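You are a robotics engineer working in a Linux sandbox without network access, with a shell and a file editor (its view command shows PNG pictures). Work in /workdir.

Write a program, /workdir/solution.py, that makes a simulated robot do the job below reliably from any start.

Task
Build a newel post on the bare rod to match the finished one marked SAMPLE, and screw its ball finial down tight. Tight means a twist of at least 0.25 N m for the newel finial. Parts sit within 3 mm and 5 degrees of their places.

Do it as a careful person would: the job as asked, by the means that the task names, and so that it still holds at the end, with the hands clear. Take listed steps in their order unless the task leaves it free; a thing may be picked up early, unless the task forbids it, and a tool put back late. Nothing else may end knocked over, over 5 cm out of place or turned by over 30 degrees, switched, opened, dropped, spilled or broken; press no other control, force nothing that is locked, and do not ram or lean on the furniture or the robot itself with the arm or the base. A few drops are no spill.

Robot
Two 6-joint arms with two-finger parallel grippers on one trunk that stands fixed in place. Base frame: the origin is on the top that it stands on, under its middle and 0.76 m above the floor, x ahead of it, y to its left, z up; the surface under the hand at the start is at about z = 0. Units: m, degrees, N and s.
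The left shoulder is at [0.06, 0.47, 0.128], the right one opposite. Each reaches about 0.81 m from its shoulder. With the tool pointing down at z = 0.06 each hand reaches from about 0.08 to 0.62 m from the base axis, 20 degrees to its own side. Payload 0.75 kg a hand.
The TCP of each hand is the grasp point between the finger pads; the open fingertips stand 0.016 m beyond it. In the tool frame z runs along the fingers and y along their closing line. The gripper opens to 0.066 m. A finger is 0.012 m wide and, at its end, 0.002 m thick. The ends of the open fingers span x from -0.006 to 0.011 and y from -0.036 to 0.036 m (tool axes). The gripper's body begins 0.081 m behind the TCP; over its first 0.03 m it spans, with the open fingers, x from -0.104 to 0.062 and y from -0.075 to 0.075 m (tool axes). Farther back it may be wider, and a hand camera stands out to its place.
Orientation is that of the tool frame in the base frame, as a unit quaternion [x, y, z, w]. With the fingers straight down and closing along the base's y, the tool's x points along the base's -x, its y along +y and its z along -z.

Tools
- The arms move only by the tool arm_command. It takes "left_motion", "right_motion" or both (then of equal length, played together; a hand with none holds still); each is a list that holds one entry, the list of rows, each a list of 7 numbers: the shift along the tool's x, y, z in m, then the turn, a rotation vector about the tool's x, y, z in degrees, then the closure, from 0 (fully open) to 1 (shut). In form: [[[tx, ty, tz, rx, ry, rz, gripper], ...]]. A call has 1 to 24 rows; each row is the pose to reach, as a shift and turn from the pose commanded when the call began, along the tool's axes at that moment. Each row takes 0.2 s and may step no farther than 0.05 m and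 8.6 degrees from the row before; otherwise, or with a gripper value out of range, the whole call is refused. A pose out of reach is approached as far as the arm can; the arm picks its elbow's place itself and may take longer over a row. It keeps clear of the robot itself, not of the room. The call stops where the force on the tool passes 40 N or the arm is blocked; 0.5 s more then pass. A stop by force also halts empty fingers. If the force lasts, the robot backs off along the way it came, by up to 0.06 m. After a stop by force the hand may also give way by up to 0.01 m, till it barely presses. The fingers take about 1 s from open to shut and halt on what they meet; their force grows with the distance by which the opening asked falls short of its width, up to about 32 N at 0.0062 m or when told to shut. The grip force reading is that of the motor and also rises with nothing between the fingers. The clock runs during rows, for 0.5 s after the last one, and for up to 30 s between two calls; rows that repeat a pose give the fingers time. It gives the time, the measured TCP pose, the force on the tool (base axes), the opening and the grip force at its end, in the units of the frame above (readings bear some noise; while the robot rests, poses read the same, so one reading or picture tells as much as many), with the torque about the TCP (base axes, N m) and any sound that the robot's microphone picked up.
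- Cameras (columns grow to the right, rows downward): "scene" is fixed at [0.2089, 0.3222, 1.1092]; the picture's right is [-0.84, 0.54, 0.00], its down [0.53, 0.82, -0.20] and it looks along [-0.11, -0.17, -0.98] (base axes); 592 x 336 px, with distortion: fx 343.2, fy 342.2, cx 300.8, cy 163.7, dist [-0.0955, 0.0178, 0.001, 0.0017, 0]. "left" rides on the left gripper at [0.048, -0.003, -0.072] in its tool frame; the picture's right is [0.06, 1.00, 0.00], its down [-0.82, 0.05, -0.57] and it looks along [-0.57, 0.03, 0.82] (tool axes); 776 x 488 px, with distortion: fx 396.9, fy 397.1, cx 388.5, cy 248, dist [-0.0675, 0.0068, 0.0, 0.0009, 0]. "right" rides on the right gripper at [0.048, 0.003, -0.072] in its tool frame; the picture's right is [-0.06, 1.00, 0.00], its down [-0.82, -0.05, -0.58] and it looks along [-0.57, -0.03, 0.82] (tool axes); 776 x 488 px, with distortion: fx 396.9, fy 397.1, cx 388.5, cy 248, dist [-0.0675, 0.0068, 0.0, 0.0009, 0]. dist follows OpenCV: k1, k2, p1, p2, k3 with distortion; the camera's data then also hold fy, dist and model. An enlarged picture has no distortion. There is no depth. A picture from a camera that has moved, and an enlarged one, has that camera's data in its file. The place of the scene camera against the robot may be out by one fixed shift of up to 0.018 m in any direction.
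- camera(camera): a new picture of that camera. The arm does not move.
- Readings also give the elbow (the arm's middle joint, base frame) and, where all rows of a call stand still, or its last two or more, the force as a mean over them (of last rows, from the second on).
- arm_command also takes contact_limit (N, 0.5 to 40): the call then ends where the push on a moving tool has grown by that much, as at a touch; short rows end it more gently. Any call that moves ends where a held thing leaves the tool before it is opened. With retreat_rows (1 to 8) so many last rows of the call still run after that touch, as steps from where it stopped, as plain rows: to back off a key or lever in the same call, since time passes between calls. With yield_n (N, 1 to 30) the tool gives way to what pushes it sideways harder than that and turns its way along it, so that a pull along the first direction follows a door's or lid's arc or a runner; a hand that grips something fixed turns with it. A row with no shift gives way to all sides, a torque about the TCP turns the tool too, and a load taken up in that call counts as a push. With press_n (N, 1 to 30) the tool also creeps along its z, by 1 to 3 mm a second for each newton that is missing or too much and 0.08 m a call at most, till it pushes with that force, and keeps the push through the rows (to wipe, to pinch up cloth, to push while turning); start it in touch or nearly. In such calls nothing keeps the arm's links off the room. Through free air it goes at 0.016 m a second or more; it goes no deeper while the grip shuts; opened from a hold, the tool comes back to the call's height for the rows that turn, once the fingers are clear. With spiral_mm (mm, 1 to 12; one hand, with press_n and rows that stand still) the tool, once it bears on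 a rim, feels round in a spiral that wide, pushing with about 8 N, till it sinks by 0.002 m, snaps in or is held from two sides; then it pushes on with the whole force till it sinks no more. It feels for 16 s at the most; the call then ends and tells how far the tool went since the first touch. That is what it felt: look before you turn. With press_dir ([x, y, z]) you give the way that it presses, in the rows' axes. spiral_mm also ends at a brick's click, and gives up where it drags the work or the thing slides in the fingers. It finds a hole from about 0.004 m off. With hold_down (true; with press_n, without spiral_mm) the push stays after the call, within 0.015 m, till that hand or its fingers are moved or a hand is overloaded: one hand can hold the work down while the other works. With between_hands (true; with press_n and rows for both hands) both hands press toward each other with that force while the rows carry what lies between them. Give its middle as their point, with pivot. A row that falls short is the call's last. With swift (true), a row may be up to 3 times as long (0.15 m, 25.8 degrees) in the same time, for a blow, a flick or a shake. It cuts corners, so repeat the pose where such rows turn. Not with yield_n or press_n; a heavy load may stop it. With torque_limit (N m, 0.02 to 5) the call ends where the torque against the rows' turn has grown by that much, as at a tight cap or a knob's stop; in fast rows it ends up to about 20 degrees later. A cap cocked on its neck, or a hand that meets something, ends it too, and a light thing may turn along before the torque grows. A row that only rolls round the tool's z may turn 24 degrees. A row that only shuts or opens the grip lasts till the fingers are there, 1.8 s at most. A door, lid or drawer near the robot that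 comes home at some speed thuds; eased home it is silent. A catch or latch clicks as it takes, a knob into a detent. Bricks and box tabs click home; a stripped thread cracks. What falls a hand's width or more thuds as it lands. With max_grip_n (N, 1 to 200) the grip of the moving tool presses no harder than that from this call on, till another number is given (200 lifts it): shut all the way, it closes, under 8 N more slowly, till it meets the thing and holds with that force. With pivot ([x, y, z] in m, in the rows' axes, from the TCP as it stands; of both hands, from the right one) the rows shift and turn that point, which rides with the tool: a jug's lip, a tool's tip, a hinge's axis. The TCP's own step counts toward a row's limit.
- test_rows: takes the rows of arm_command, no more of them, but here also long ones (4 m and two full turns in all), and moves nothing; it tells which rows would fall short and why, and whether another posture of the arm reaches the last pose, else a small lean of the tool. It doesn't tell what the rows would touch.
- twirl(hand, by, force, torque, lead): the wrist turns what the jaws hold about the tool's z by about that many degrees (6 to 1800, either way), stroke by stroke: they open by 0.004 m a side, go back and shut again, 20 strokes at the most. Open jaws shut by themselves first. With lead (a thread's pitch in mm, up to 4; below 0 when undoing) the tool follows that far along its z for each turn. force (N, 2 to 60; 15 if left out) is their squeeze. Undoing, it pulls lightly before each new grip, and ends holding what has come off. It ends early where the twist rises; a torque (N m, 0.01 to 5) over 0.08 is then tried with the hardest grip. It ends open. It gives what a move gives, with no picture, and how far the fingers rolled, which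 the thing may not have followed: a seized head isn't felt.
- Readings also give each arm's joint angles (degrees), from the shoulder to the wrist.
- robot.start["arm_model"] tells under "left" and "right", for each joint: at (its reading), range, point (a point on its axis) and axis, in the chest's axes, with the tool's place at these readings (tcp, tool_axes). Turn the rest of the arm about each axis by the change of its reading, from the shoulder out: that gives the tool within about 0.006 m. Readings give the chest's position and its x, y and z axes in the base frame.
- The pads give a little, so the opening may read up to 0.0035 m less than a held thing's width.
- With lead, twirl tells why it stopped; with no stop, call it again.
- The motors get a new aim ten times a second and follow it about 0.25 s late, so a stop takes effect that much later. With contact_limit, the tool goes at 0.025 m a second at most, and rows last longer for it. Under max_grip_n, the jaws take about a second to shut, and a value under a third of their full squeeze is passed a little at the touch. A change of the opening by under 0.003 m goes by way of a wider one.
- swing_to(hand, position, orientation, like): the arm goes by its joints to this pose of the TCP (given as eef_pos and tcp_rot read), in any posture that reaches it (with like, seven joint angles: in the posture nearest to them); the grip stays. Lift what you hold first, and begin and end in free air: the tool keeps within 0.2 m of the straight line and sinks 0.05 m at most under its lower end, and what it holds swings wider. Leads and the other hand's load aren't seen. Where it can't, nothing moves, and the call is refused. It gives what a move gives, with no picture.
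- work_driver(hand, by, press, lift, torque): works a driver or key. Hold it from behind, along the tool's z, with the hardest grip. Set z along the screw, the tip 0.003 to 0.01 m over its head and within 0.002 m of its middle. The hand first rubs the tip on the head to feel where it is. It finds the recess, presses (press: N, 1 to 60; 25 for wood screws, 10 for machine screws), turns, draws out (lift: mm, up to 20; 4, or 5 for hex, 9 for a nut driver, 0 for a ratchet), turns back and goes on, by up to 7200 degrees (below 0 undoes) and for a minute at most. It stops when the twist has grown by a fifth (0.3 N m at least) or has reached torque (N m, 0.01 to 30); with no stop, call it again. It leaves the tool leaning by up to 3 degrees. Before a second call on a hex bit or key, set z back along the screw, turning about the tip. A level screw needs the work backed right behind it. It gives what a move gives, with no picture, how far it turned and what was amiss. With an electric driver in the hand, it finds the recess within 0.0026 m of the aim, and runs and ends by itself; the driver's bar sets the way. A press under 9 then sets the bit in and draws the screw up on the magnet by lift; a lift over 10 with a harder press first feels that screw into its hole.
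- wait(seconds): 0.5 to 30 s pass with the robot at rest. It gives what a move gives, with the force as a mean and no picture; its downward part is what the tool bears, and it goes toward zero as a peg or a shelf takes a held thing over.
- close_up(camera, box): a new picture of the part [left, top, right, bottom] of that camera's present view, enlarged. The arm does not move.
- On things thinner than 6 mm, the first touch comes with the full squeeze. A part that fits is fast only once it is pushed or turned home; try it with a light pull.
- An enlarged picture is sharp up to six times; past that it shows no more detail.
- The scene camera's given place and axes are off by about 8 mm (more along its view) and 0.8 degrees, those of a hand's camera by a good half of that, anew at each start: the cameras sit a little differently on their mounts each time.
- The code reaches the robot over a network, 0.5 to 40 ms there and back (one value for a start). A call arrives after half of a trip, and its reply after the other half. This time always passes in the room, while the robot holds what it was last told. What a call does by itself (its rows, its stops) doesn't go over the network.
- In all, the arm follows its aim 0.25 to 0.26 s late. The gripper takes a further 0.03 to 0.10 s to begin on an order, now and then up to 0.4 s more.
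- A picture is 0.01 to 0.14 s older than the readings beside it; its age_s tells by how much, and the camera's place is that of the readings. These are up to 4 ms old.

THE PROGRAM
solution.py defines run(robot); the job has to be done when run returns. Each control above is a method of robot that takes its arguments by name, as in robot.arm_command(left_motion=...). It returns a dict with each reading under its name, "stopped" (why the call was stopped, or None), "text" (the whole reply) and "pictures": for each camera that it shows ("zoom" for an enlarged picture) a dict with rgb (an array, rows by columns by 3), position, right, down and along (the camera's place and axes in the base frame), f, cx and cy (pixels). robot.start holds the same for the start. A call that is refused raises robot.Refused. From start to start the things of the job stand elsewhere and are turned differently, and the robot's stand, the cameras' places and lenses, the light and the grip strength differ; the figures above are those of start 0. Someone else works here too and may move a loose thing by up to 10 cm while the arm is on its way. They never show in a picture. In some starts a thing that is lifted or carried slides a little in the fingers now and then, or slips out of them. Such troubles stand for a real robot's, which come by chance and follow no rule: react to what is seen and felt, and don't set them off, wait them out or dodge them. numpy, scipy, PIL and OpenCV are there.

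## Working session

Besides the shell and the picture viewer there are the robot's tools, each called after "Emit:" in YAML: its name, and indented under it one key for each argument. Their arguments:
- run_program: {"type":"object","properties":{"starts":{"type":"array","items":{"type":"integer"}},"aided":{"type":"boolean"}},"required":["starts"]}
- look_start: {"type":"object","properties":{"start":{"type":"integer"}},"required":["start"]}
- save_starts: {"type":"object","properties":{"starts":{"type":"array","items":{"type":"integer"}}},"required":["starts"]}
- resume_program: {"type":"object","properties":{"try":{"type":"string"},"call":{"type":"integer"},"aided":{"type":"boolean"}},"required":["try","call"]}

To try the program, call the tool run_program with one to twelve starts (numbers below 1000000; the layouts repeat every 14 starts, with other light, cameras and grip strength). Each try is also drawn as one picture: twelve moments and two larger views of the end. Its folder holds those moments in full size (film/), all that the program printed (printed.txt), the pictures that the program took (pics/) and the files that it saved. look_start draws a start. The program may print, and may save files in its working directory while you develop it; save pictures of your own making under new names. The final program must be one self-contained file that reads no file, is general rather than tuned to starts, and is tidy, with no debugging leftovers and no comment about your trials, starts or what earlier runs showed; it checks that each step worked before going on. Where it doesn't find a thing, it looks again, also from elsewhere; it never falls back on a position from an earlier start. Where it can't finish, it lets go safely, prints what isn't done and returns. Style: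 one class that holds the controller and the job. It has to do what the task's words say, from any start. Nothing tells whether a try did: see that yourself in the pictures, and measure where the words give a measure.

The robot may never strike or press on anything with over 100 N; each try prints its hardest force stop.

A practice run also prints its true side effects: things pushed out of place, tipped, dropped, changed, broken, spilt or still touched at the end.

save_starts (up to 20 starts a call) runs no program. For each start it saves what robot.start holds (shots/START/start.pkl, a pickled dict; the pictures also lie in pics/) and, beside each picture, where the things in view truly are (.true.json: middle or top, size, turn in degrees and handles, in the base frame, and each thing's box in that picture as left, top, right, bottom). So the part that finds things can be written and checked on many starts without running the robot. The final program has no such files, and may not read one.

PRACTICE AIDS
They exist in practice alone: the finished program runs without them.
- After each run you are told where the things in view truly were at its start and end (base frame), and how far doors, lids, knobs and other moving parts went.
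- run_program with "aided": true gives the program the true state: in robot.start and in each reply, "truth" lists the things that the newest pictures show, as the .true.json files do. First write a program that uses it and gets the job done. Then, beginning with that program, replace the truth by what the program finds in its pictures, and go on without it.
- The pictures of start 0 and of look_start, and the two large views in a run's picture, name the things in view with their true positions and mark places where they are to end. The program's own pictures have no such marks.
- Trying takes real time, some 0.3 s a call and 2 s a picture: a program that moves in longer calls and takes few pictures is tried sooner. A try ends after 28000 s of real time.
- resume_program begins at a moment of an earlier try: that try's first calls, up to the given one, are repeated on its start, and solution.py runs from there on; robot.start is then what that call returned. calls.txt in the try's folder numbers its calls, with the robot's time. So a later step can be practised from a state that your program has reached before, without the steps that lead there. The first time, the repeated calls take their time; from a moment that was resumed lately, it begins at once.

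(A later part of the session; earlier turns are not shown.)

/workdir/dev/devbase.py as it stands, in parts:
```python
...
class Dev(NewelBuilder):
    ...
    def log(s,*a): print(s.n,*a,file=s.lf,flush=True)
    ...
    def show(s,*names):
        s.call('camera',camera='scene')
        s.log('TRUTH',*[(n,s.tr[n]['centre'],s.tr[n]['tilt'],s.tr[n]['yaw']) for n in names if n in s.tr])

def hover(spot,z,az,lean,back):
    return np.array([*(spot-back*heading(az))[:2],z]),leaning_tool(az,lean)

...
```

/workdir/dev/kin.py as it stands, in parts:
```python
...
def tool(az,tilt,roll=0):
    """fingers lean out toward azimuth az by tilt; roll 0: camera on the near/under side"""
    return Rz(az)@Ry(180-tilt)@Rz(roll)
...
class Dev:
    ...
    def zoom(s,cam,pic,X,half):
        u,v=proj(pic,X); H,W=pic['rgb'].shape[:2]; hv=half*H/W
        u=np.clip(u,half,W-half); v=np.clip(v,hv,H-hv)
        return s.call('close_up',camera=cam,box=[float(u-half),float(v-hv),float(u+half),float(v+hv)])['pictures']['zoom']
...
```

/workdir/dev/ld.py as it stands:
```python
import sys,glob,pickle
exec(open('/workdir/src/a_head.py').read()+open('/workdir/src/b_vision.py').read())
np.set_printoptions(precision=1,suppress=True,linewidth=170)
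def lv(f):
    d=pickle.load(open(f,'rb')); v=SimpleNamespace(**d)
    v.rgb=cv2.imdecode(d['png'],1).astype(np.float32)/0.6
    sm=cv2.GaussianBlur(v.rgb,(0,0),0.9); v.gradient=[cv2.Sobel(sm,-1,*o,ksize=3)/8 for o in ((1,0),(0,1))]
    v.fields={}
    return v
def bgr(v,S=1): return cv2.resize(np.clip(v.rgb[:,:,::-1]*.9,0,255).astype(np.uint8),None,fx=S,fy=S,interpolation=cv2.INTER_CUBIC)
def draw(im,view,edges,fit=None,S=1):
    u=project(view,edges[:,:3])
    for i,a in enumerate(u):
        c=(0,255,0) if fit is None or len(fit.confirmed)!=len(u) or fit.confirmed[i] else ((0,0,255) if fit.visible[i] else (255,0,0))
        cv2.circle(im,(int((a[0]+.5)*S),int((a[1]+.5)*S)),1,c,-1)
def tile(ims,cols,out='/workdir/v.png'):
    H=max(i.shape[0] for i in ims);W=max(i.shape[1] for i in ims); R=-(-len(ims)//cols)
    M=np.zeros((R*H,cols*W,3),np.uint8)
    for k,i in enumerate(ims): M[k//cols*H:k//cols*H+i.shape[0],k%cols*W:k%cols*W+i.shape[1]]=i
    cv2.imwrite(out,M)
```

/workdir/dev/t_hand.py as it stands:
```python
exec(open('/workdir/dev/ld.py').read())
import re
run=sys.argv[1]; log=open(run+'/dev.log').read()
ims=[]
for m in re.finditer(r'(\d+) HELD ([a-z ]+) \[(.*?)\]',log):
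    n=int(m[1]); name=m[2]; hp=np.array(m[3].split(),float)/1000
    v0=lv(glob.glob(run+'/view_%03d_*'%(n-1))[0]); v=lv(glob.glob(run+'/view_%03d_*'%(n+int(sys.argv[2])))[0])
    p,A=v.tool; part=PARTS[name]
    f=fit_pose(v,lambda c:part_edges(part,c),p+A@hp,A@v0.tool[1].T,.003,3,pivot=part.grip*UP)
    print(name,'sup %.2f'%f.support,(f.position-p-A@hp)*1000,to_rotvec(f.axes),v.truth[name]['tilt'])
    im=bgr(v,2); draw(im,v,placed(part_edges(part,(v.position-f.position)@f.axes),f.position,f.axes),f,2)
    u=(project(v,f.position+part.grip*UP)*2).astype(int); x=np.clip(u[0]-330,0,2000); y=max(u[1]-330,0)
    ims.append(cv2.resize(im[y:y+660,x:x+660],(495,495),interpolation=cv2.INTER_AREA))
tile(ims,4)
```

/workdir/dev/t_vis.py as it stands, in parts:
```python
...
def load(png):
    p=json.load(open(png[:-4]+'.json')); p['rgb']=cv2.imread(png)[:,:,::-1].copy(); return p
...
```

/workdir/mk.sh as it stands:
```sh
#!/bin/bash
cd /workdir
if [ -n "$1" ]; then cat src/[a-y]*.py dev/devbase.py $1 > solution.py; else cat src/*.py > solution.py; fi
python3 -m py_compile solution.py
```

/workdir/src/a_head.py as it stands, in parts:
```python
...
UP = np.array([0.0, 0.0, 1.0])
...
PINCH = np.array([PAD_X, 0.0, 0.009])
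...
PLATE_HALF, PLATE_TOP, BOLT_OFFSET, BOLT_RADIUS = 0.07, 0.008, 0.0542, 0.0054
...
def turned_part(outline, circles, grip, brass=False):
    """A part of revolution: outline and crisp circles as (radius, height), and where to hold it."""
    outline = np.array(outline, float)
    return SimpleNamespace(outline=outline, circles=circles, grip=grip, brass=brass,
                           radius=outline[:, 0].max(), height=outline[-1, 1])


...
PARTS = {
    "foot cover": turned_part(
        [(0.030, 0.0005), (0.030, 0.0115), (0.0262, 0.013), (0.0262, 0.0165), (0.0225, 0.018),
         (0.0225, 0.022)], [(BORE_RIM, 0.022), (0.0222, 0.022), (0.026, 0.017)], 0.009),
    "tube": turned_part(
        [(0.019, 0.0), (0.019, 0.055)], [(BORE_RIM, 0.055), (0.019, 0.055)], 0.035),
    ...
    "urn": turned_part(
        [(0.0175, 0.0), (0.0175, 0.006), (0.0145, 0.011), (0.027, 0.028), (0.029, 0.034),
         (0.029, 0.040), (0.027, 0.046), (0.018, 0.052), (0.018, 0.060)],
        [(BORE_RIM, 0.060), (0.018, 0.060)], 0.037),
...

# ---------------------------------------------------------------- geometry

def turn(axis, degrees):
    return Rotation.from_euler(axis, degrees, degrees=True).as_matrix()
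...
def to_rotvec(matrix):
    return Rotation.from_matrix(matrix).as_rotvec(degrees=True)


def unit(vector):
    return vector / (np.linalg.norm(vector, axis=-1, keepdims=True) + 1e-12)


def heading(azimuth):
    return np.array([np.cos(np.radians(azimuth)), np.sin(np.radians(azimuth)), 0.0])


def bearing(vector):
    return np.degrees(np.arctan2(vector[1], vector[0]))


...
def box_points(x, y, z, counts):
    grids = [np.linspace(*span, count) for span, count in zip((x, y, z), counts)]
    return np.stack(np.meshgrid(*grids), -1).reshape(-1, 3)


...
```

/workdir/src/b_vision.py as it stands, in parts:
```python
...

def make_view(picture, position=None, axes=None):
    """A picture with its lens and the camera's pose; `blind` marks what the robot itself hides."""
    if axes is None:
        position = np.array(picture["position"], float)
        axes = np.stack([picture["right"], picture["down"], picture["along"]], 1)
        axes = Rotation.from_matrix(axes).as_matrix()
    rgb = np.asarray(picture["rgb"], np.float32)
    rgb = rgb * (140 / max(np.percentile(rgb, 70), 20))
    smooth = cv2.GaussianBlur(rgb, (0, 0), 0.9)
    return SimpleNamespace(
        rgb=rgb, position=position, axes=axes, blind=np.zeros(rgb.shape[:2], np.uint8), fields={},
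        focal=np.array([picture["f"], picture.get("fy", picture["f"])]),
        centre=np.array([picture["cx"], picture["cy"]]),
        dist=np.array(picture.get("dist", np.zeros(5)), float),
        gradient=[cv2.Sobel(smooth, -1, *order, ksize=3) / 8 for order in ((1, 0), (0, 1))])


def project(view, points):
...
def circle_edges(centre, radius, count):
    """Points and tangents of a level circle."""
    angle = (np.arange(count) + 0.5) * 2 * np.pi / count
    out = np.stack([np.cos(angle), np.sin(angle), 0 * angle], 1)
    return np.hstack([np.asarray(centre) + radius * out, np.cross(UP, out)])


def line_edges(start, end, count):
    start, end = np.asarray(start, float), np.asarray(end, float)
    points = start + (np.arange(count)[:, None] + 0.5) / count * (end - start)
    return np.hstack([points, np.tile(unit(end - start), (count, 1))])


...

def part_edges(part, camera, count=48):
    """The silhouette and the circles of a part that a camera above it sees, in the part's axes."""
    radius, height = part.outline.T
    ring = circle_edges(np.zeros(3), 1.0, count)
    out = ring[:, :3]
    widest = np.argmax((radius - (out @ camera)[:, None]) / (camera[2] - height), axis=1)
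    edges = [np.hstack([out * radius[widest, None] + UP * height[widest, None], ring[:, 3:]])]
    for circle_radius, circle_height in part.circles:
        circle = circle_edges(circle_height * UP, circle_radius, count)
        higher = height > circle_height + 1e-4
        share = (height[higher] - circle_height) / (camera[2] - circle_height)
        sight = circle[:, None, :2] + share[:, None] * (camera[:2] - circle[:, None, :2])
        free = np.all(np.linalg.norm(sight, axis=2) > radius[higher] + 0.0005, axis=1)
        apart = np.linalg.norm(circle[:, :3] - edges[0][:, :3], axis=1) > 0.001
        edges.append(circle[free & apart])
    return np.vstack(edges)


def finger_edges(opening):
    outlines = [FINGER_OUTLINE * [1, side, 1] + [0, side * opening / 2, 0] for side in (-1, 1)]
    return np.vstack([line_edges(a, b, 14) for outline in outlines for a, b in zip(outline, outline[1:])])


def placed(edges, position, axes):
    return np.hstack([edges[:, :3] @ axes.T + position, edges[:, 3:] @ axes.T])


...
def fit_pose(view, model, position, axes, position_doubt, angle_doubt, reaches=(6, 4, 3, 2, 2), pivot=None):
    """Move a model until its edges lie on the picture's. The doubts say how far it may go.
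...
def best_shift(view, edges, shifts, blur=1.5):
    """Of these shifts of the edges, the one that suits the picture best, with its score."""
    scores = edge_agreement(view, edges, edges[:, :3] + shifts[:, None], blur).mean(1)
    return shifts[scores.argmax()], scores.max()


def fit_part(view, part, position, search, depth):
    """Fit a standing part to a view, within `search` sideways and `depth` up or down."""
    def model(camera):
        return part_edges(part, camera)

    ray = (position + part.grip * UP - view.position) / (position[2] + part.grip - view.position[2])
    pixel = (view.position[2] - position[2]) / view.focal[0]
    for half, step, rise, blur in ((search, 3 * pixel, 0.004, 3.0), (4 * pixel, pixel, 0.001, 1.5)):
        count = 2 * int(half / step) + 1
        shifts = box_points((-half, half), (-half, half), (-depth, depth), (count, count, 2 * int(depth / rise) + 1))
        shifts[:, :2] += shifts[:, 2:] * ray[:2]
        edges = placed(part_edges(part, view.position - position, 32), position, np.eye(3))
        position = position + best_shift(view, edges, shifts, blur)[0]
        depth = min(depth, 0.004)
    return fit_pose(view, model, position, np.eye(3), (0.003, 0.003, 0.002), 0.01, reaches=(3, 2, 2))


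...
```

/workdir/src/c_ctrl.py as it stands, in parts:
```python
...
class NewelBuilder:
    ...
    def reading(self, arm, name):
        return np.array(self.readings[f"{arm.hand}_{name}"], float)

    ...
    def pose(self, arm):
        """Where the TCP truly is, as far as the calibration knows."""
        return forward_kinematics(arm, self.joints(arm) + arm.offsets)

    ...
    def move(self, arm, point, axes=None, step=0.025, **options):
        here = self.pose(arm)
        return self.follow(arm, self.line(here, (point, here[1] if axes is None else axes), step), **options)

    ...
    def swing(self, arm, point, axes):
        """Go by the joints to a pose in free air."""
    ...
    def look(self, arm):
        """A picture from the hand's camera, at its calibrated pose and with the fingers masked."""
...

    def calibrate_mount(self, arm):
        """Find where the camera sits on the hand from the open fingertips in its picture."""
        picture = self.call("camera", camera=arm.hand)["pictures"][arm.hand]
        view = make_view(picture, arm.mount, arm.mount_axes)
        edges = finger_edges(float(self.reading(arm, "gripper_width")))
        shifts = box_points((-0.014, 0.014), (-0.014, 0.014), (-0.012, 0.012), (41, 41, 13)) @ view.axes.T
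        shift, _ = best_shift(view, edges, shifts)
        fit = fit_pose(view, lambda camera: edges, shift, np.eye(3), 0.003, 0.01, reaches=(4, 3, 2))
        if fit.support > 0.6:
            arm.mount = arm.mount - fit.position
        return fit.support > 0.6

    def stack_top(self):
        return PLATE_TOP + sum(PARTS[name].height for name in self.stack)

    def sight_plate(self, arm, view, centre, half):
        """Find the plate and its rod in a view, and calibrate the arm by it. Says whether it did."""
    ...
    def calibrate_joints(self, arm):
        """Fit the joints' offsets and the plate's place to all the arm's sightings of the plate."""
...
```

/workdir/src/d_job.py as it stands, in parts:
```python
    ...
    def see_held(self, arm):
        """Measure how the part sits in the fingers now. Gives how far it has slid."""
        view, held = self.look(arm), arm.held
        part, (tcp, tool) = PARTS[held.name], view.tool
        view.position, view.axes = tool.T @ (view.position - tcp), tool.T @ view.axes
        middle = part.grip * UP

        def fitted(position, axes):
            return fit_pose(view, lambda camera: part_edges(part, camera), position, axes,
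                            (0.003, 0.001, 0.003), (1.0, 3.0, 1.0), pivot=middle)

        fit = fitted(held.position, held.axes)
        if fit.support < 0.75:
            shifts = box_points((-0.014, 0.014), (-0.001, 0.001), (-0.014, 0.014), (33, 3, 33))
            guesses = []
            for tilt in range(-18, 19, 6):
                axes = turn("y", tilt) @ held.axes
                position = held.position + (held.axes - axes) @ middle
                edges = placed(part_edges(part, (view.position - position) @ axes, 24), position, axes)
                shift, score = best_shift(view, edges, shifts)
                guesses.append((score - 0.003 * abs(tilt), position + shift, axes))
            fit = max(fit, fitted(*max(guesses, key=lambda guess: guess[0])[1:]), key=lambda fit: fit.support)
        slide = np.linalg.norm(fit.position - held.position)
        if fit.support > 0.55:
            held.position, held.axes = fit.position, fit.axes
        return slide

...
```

View /workdir/v.png

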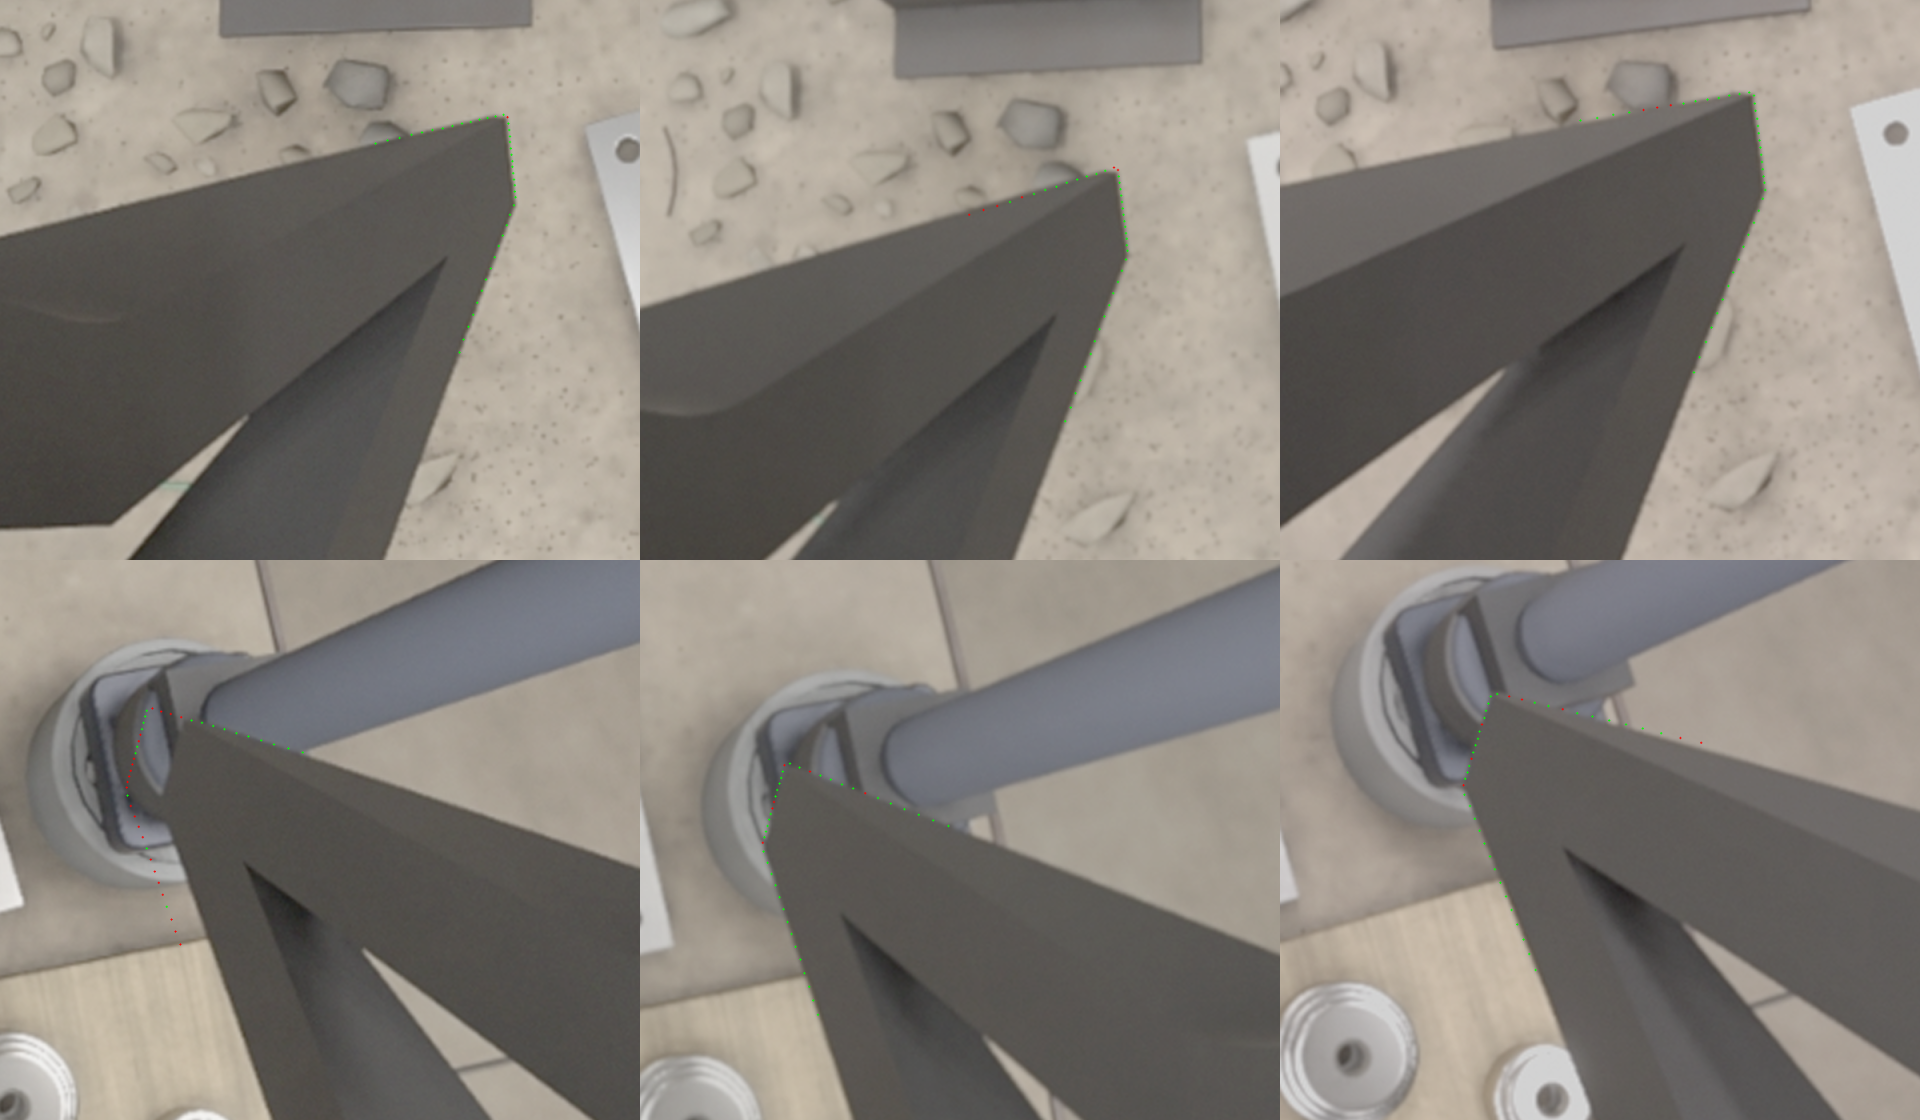

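```bash
cd /workdir && python3 - <<'EOF'
s=open('src/b_vision.py').read()
a=s.index("def part_edges"); b=s.index("def finger_edges")
s=s[:a]+'''def part_edges(part, camera, spacing=0.003):
    """The silhouette and the crisp circles that a camera sees of a part, all in the part's axes."""
    outline = np.vstack([[0, part.outline[0, 1]], part.outline, [0, part.height]])
    runs = np.diff(outline, axis=0)
    normals = unit(runs[:, ::-1] * [1, -1])
    distance, toward = np.hypot(*camera[:2]), bearing(camera)
    edges = [circle_edges(height * UP, radius, max(24, int(6.3 * radius / spacing))) for radius, height in part.circles]
    for (radius, height), run, (out, up), before, ahead in zip(outline[1:], runs[1:], normals[1:], normals, runs):
        if (ahead[0] * run[1] - ahead[1] * run[0] > 0
                and all(np.hypot(radius - r, height - z) > 0.001 for r, z in part.circles)):
            corner = circle_edges(height * UP, radius, int(6.3 * radius / spacing))
            sight = np.stack([corner[:, :2] @ camera[:2] / radius - radius, 0 * corner[:, 0] + camera[2] - height], 1)
            edges.append(corner[(sight @ before) * (sight @ [out, up]) < 0])
        grazing = (radius * out - (camera[2] - height) * up) / (distance * out + 1e-9)
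        if abs(grazing) < 1:
            for side in (-1, 1):
                flank = heading(toward + side * np.degrees(np.arccos(grazing)))
                edges.append(line_edges(radius * flank + height * UP, (radius + run[0]) * flank + (height + run[1]) * UP,
                                        round(np.hypot(*run) / spacing)))
    edges = np.vstack(edges)
    rays = edges[:, None, :3] + np.geomspace(0.001, 0.05, 12)[:, None] * unit(camera - edges[:, None, :3])
    solid = np.interp(rays[..., 2], part.outline[:, 1], part.outline[:, 0], left=0, right=0) - 0.0003
    return edges[np.all(np.linalg.norm(rays[..., :2], axis=2) > solid, axis=1)]


'''+s[b:]
s=s.replace("part_edges(part, view.position - position, 32)","part_edges(part, view.position - position, 0.005)")
s=s.replace('''def make_view(picture, position=None, axes=None):''','''def make_view(picture, position=None, axes=None, rgb=None):''')
s=s.replace('''    rgb = np.asarray(picture["rgb"], np.float32)
    rgb = rgb * (140 / max(np.percentile(rgb, 70), 20))
''','''    if rgb is None:
        rgb = np.asarray(picture["rgb"], np.float32)
        rgb = rgb * np.float32(140 / max(np.percentile(rgb, 70), 20))
''')
open('src/b_vision.py','w').write(s)
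s=open('src/c_ctrl.py').read()
a=s.index("    def calibrate_mount"); b=s.index("    def stack_top")
s=s[:a]+'''    def calibrate_mount(self, arm, views):
        """Find where the camera sits on the hand from the open fingers, which are dark in every view."""
        darkest = np.minimum(np.max([view.rgb for view in views], axis=0), 110)
        view = make_view(self.robot.start["pictures"][arm.hand], arm.mount, arm.mount_axes, darkest)
        edges = finger_edges(float(self.reading(arm, "gripper_width")))
        shifts = box_points((-0.015, 0.015), (-0.015, 0.015), (-0.015, 0.015), (37, 37, 16)) @ view.axes.T
        shift, _ = best_shift(view, edges, shifts, 3.0)
        fit = fit_pose(view, lambda camera: edges, shift, np.eye(3), 0.003, 0.01, reaches=(6, 4, 3, 2))
        if fit.support > 0.6:
            arm.mount = arm.mount - fit.position
        return fit.support

'''+s[b:]
open('src/c_ctrl.py','w').write(s)
s=open('src/d_job.py').read()
s=s.replace("@ axes, 24)","@ axes, 0.006)")
open('src/d_job.py','w').write(s)
EOF
cat > dev/t_fing.py <<'EOF'
exec(open('/workdir/dev/ld.py').read())
ims=[]
for run in ('015_start1','014_start1','013_start1','013_start0','013_start5','010_start5'):
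    s=pickle.load(open('/workdir/shots/%s/start.pkl'%run.split('start')[1],'rb')); cam=make_view(s['pictures']['left']); tool=np.array(s['arm_model']['left']['tool_axes']).T
    mount=tool.T@(cam.position-s['left_eef_pos']); ma=tool.T@cam.axes
    rgb=np.minimum(np.max([cam.rgb]+[lv(f).rgb for f in glob.glob('/workdir/runs/%s/view_00[357]*'%run)],0),110)
    v=make_view(s['pictures']['left'],mount,ma,rgb); edges=finger_edges(.066)
    shifts = box_points((-0.015, 0.015), (-0.015, 0.015), (-0.015, 0.015), (37, 37, 16)) @ v.axes.T
    shift,sc=best_shift(v,edges,shifts,3.); f=fit_pose(v,lambda c:edges,shift,np.eye(3),.003,.01,reaches=(6,4,3,2))
    print(run,shift*1000,sc,f.position*1000,f.support)
    v.rgb=v.rgb*2; im=bgr(v); draw(im,v,placed(edges,f.position,np.eye(3)),f); ims+=[im[60:400,60:720]]
tile(ims,3)
EOF
python3 dev/t_fing.py; cp v.png v1.png; python3 dev/t_hand.py runs/013_start5 9; python3 -c "
import cv2,numpy as np
a=cv2.imread('/workdir/v1.png');b=cv2.imread('/workdir/v.png'); cv2.imwrite('/workdir/v.png',np.vstack([a[:340],b]))"
```

```text
015_start1 [2.  5.7 4.9] 0.7777534571325172 [2.2 5.8 5.2] 0.8214285714285714
014_start1 [2.  5.7 4.9] 0.7797268910682075 [2.2 5.8 5.2] 0.8214285714285714
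013_start1 [2.  5.7 4.9] 0.7784904622732366 [2.2 5.8 5.2] 0.8095238095238095
013_start0 [-2.8  1.   4.1] 0.8488278276608292 [-2.6  1.   3.8] 0.9047619047619048
013_start5 [ 8.   6.2 -0.7] 0.7094364947620524 [ 8.1  6.  -1.6] 0.9642857142857143
010_start5 [ 8.   6.2 -0.7] 0.7102146177437481 [ 8.1  6.  -1.6] 0.9642857142857143
foot cover sup 0.84 [ 0.3 -0.2 -0. ] [-0.6 -0.9  0.4] 0
tube sup 0.98 [-0.9 -0.1  0.3] [0.4 0.8 0.2] 1
collar sup 0.94 [-0.1  0.1  0.4] [-0.5  0.2  0.2] 0
urn sup 0.88 [ 0.7 -0.2 -0.1] [-0.4 -0.6  0.1] 0
bead sup 0.97 [-0.1 -0.2 -0.1] [-0.2  0.7  0.2] 0
neck ring sup 0.43 [ 0.3  0.2 -1.2] [1.8 0.4 0.2] 4
finial sup 0.93 [ 0.6 -0.1 -0.3] [ 0.  -0.6  0.1] 0
```

View /workdir/v.png

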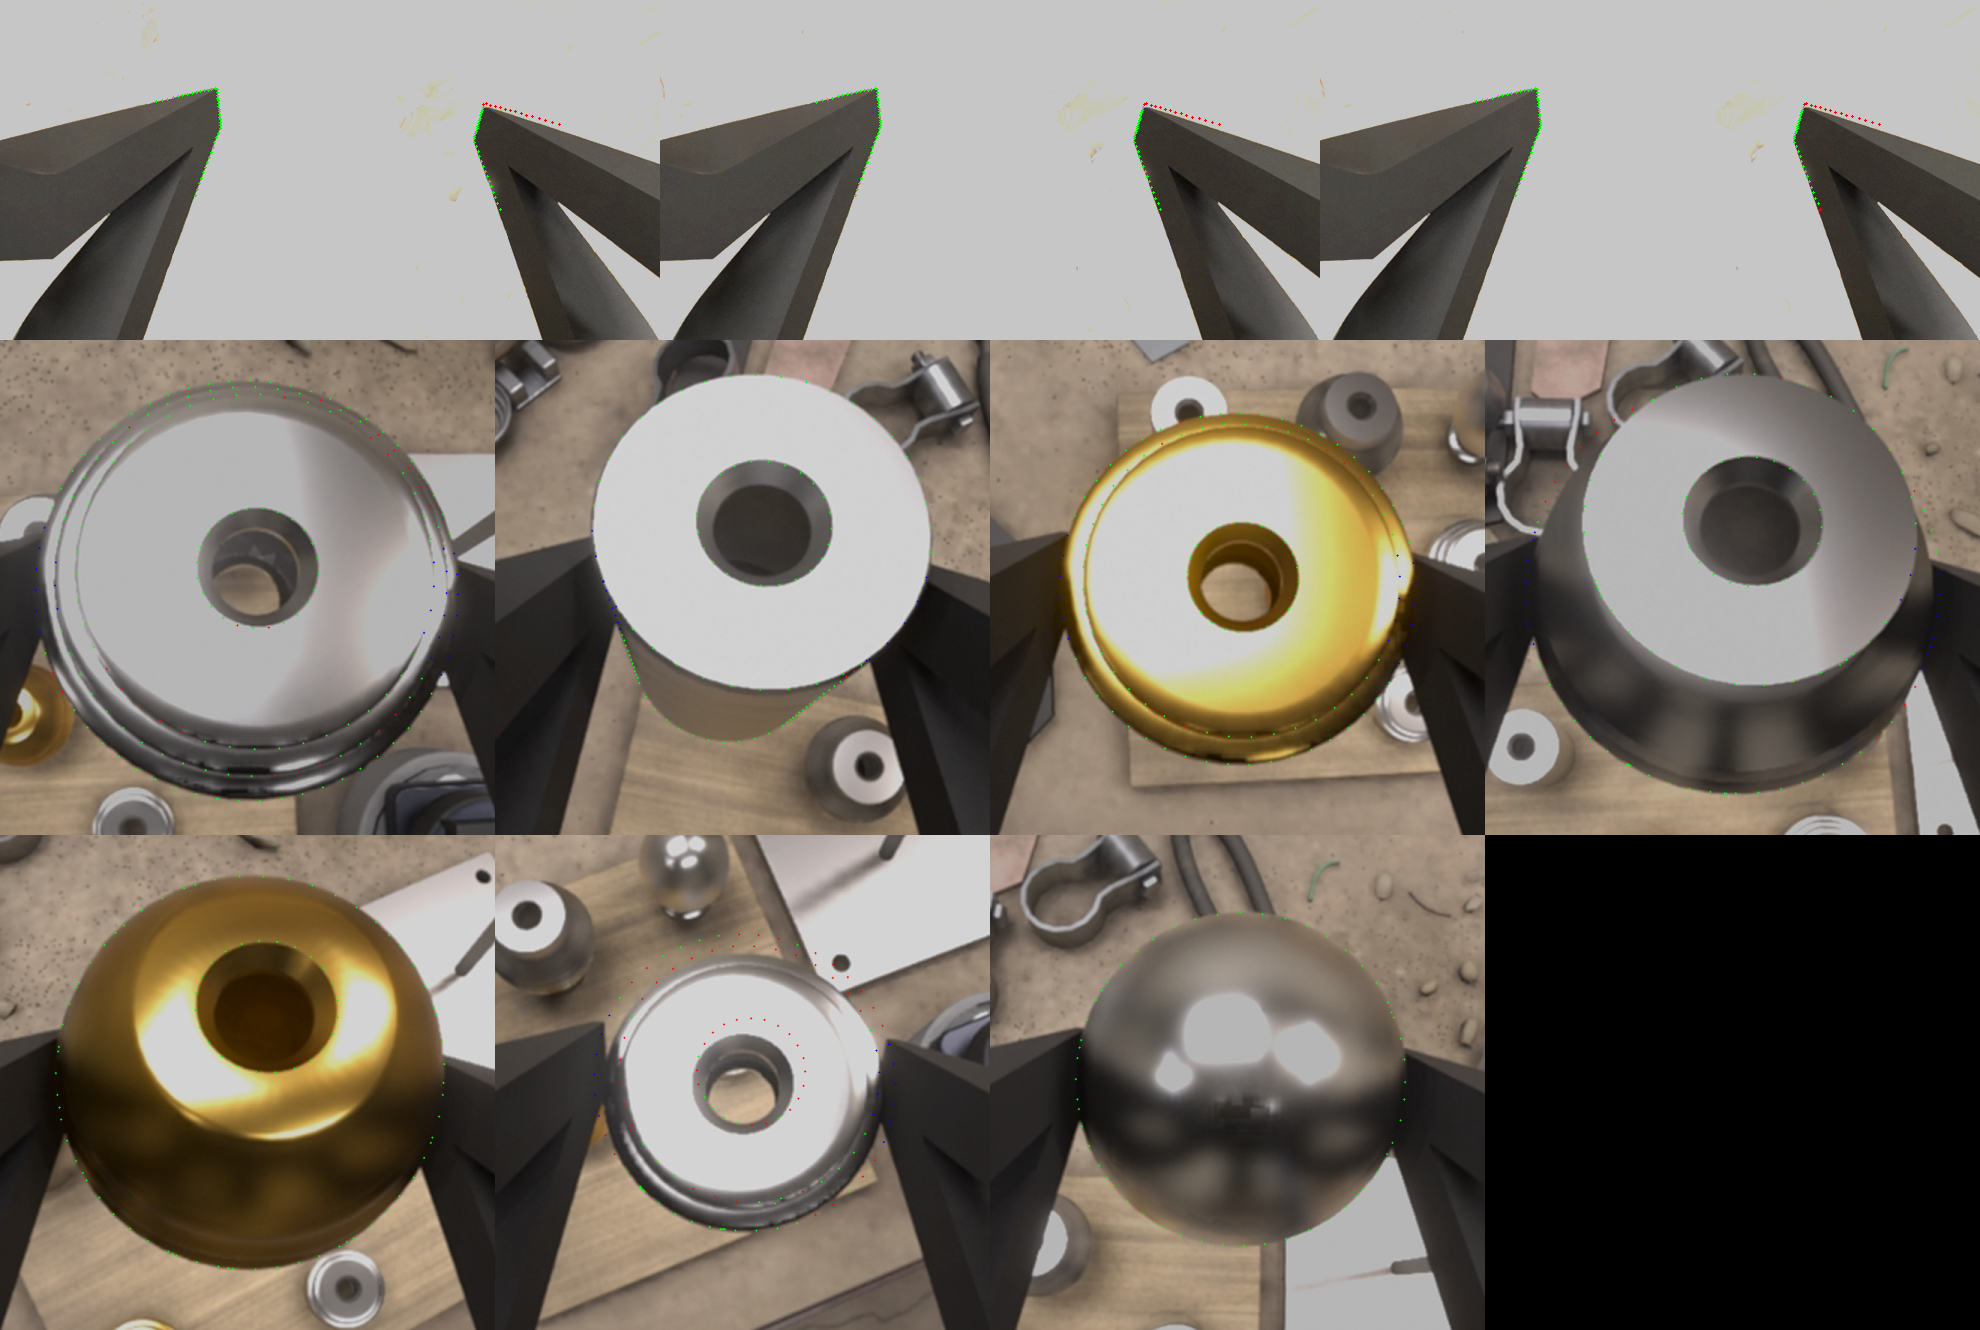

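```bash
cd /workdir && python3 - <<'EOF'
s=open('src/c_ctrl.py').read()
s=s.replace("""0.003, 0.01, reaches=(6, 4, 3, 2))
        if fit.support > 0.6:
            arm.mount = arm.mount - fit.position
""","""0.003, 0.5, (6, 4, 3, 2), PINCH)
        if fit.support > 0.6:
            arm.mount, arm.mount_axes = fit.axes.T @ (arm.mount - fit.position), fit.axes.T @ arm.mount_axes
""")
open('src/c_ctrl.py','w').write(s)
s=open('src/a_head.py').read()
s=s.replace('''

# ---------------------------------------------------------------- geometry''','''

def stacked(names):
    """Parts on top of each other, from the plate up, as one part."""
    feet = PLATE_TOP + np.cumsum([0] + [PARTS[name].height for name in names])
    outlines = [PARTS[name].outline * [1, 0.9999] + [0, foot] for name, foot in zip(names, feet)]
    return turned_part(np.vstack(outlines), [], 0.0)


# ---------------------------------------------------------------- geometry''')
open('src/a_head.py','w').write(s)
EOF
ls runs/005_start4/pics | grep png | tr '\n' ' '; cat > dev/t_side.py <<'EOF'
exec(open('/workdir/dev/ld.py').read())
import json
def load(png):
    p=json.load(open(png[:-4]+'.json')); p['rgb']=cv2.imread(png)[:,:,::-1].copy(); return p
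for f in sorted(glob.glob('/workdir/runs/005_start4/pics/*zoom.png')):
    p=load(f); print(f[-12:],p['rgb'].shape,round(p['f']),np.round(p['position'],3),np.round(p['along'],2))
EOF
python3 dev/t_side.py
```

```text
000_left.png 000_right.png 000_scene.png 005_right.png 006_zoom.png 010_right.png 011_zoom.png 013_right.png 014_zoom.png 016_right.png 017_zoom.png 023_left.png 027_left.png 006_zoom.png (487, 776, 3) 1008 [ 0.4 -0.3  0.3] [0. 1. 0.]
011_zoom.png (487, 776, 3) 1167 [ 0.3 -0.3  0.2] [-1.   0.  -0.1]
014_zoom.png (487, 776, 3) 1167 [ 0.3 -0.3  0.2] [-1.   0.  -0.1]
017_zoom.png (487, 776, 3) 1167 [ 0.3 -0.3  0.1] [-1.   0.  -0.1]
```

```bash
cd /workdir && cat > dev/t_side.py <<'EOF'
exec(open('/workdir/dev/ld.py').read())
import json
def load(png):
    p=json.load(open(png[:-4]+'.json')); p['rgb']=cv2.imread(png)[:,:,::-1].copy(); return p
order=['foot cover','tube','collar','urn','bead','neck ring','finial']
S=stacked(order); ims=[]
for k in (11,14,17):
    v=make_view(load('/workdir/runs/005_start4/pics/%03d_zoom.png'%k)); pos=np.array([.121,-.325,0]); best=None
    for dx in np.arange(-.02,.021,.005):
        p=pos+[dx,0,0]; e=placed(part_edges(S,v.position-p),p,np.eye(3))
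        sh,sc=best_shift(v,e,box_points((0,0),(-.03,.03),(-.025,.025),(1,81,67)),3.)
        if best is None or sc>best[0]: best=sc,p+sh
    f=fit_pose(v,lambda c:part_edges(S,c,.0015),best[1],np.eye(3),.01,2,(12,8,6,4,3),pivot=UP*v.position[2])
    print(k,best[0],f.position*1000,to_rotvec(f.axes),f.support)
    im=bgr(v,2); draw(im,v,placed(part_edges(S,(v.position-f.position)@f.axes,.001),f.position,f.axes),None,2)
    u=int(project(v,f.position+f.axes[:,2]*v.position[2])[0]*2); ims.append(im[::-1,max(u-330,0):u+330])
tile(ims,3)
EOF
python3 dev/t_side.py
```

```text
11 0.11071796859878703 [ 117.5 -323.1   16.4] [-0.4  0.2  0. ] 0.33864541832669326
14 0.11354258090563432 [ 111.6 -320.7   14.5] [-0.5  2.3  4.8] 0.4588607594936709
17 0.11309716503882643 [ 114.3 -317.7   16. ] [-0.7  0.7  0.4] 0.34798534798534797
```

View /workdir/v.png

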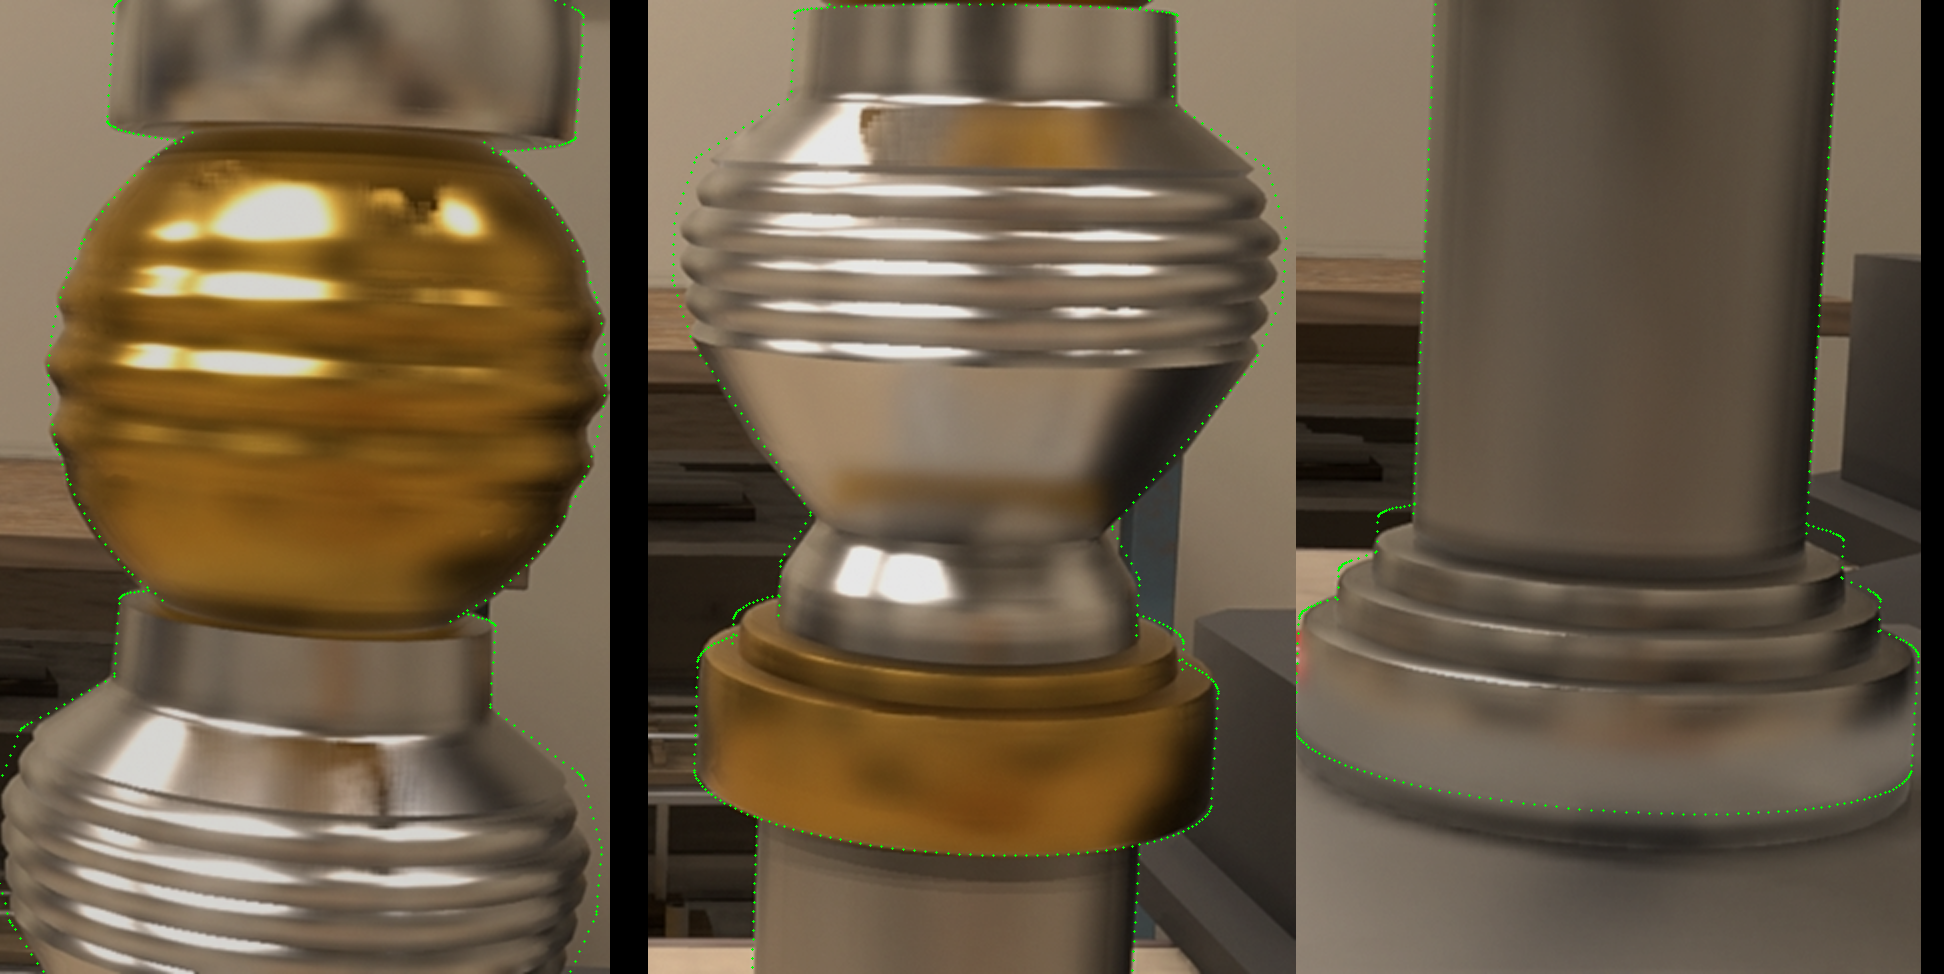

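```bash
cd /workdir && python3 - <<'EOF'
s=open('src/a_head.py').read()
s=s.replace("""[(0.0175, 0.0), (0.0175, 0.006), (0.0145, 0.011), (0.027, 0.028), (0.029, 0.034),
         (0.029, 0.040), (0.027, 0.046), (0.018, 0.052), (0.018, 0.060)]""","""[(0.0175, 0.0), (0.0175, 0.005), (0.014, 0.011), (0.027, 0.028), (0.0288, 0.034),
         (0.0288, 0.039), (0.0255, 0.046), (0.018, 0.052), (0.018, 0.060)]""")
open('src/a_head.py','w').write(s)
EOF
cat > dev/e10.py <<'EOF'
def run(robot):
    d=Dev(robot); L,R=d.arms
    d.move(R,d.pose(R)[0]*[1,1,0]+.36*UP,step=.04)
    d.swing(L,*hover(np.array([.15,.12,0]),.38,-115,35,0)); d.look(L)
    d.swing(R,*hover(np.array([.15,-.24,0]),.38,115,35,0)); d.look(R)
    for a,azs in ((L,(-105,-150,-125)),(R,(110,160,135))):
        V=[]
        for az,(lean,back,z) in zip(azs,((40,.04,.33),(45,.03,.29),(25,.03,.28))):
            d.show(); c=np.array([*d.tr['foot plate']['centre'][:2],0])
            d.swing(a,*hover(c,z,az,lean,back)); V.append(d.look(a))
            d.log('plate',d.sight_plate(a,V[-1],c,0.12),a.offsets,a.mount_twist,a.plate and (a.plate.position-c)*1000)
        m=a.mount; d.log('mount',d.calibrate_mount(a,V),(a.mount-m)*1000); d.calibrate_joints(a); d.log(a.offsets,(a.plate.position-c)*1000)
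        if a is L:
            B=np.array([0.09,0.21,0])
            for az,lean,back,z in ((-110,45,.07,.27),(-175,45,.07,.27),(-20,45,.07,.27)):
                d.swing(L,*hover(B,z,az,lean,back)); d.look(L)
    def side(a,spot,b,dist,z):
        along=unit(spot+.135*UP-(spot+dist*heading(b)+z*UP)); right=unit(np.cross(UP,along)); cam=np.stack([right,np.cross(along,right),along],1)
        T=cam@a.mount_axes.T; return spot+dist*heading(b)+z*UP-T@a.mount,T
    d.move(R,d.pose(R)[0]+[.1,-.1,.05],step=.04)
    d.swing(R,*side(R,c,-45,.3,.25)); d.look(R)
    S=np.array([.121,-.325,0])
    for b in (10,35):
        d.swing(R,*side(R,S,b,.3,.25)); d.look(R)
EOF
./mk.sh dev/e10.py
```

```text
(no output)
```

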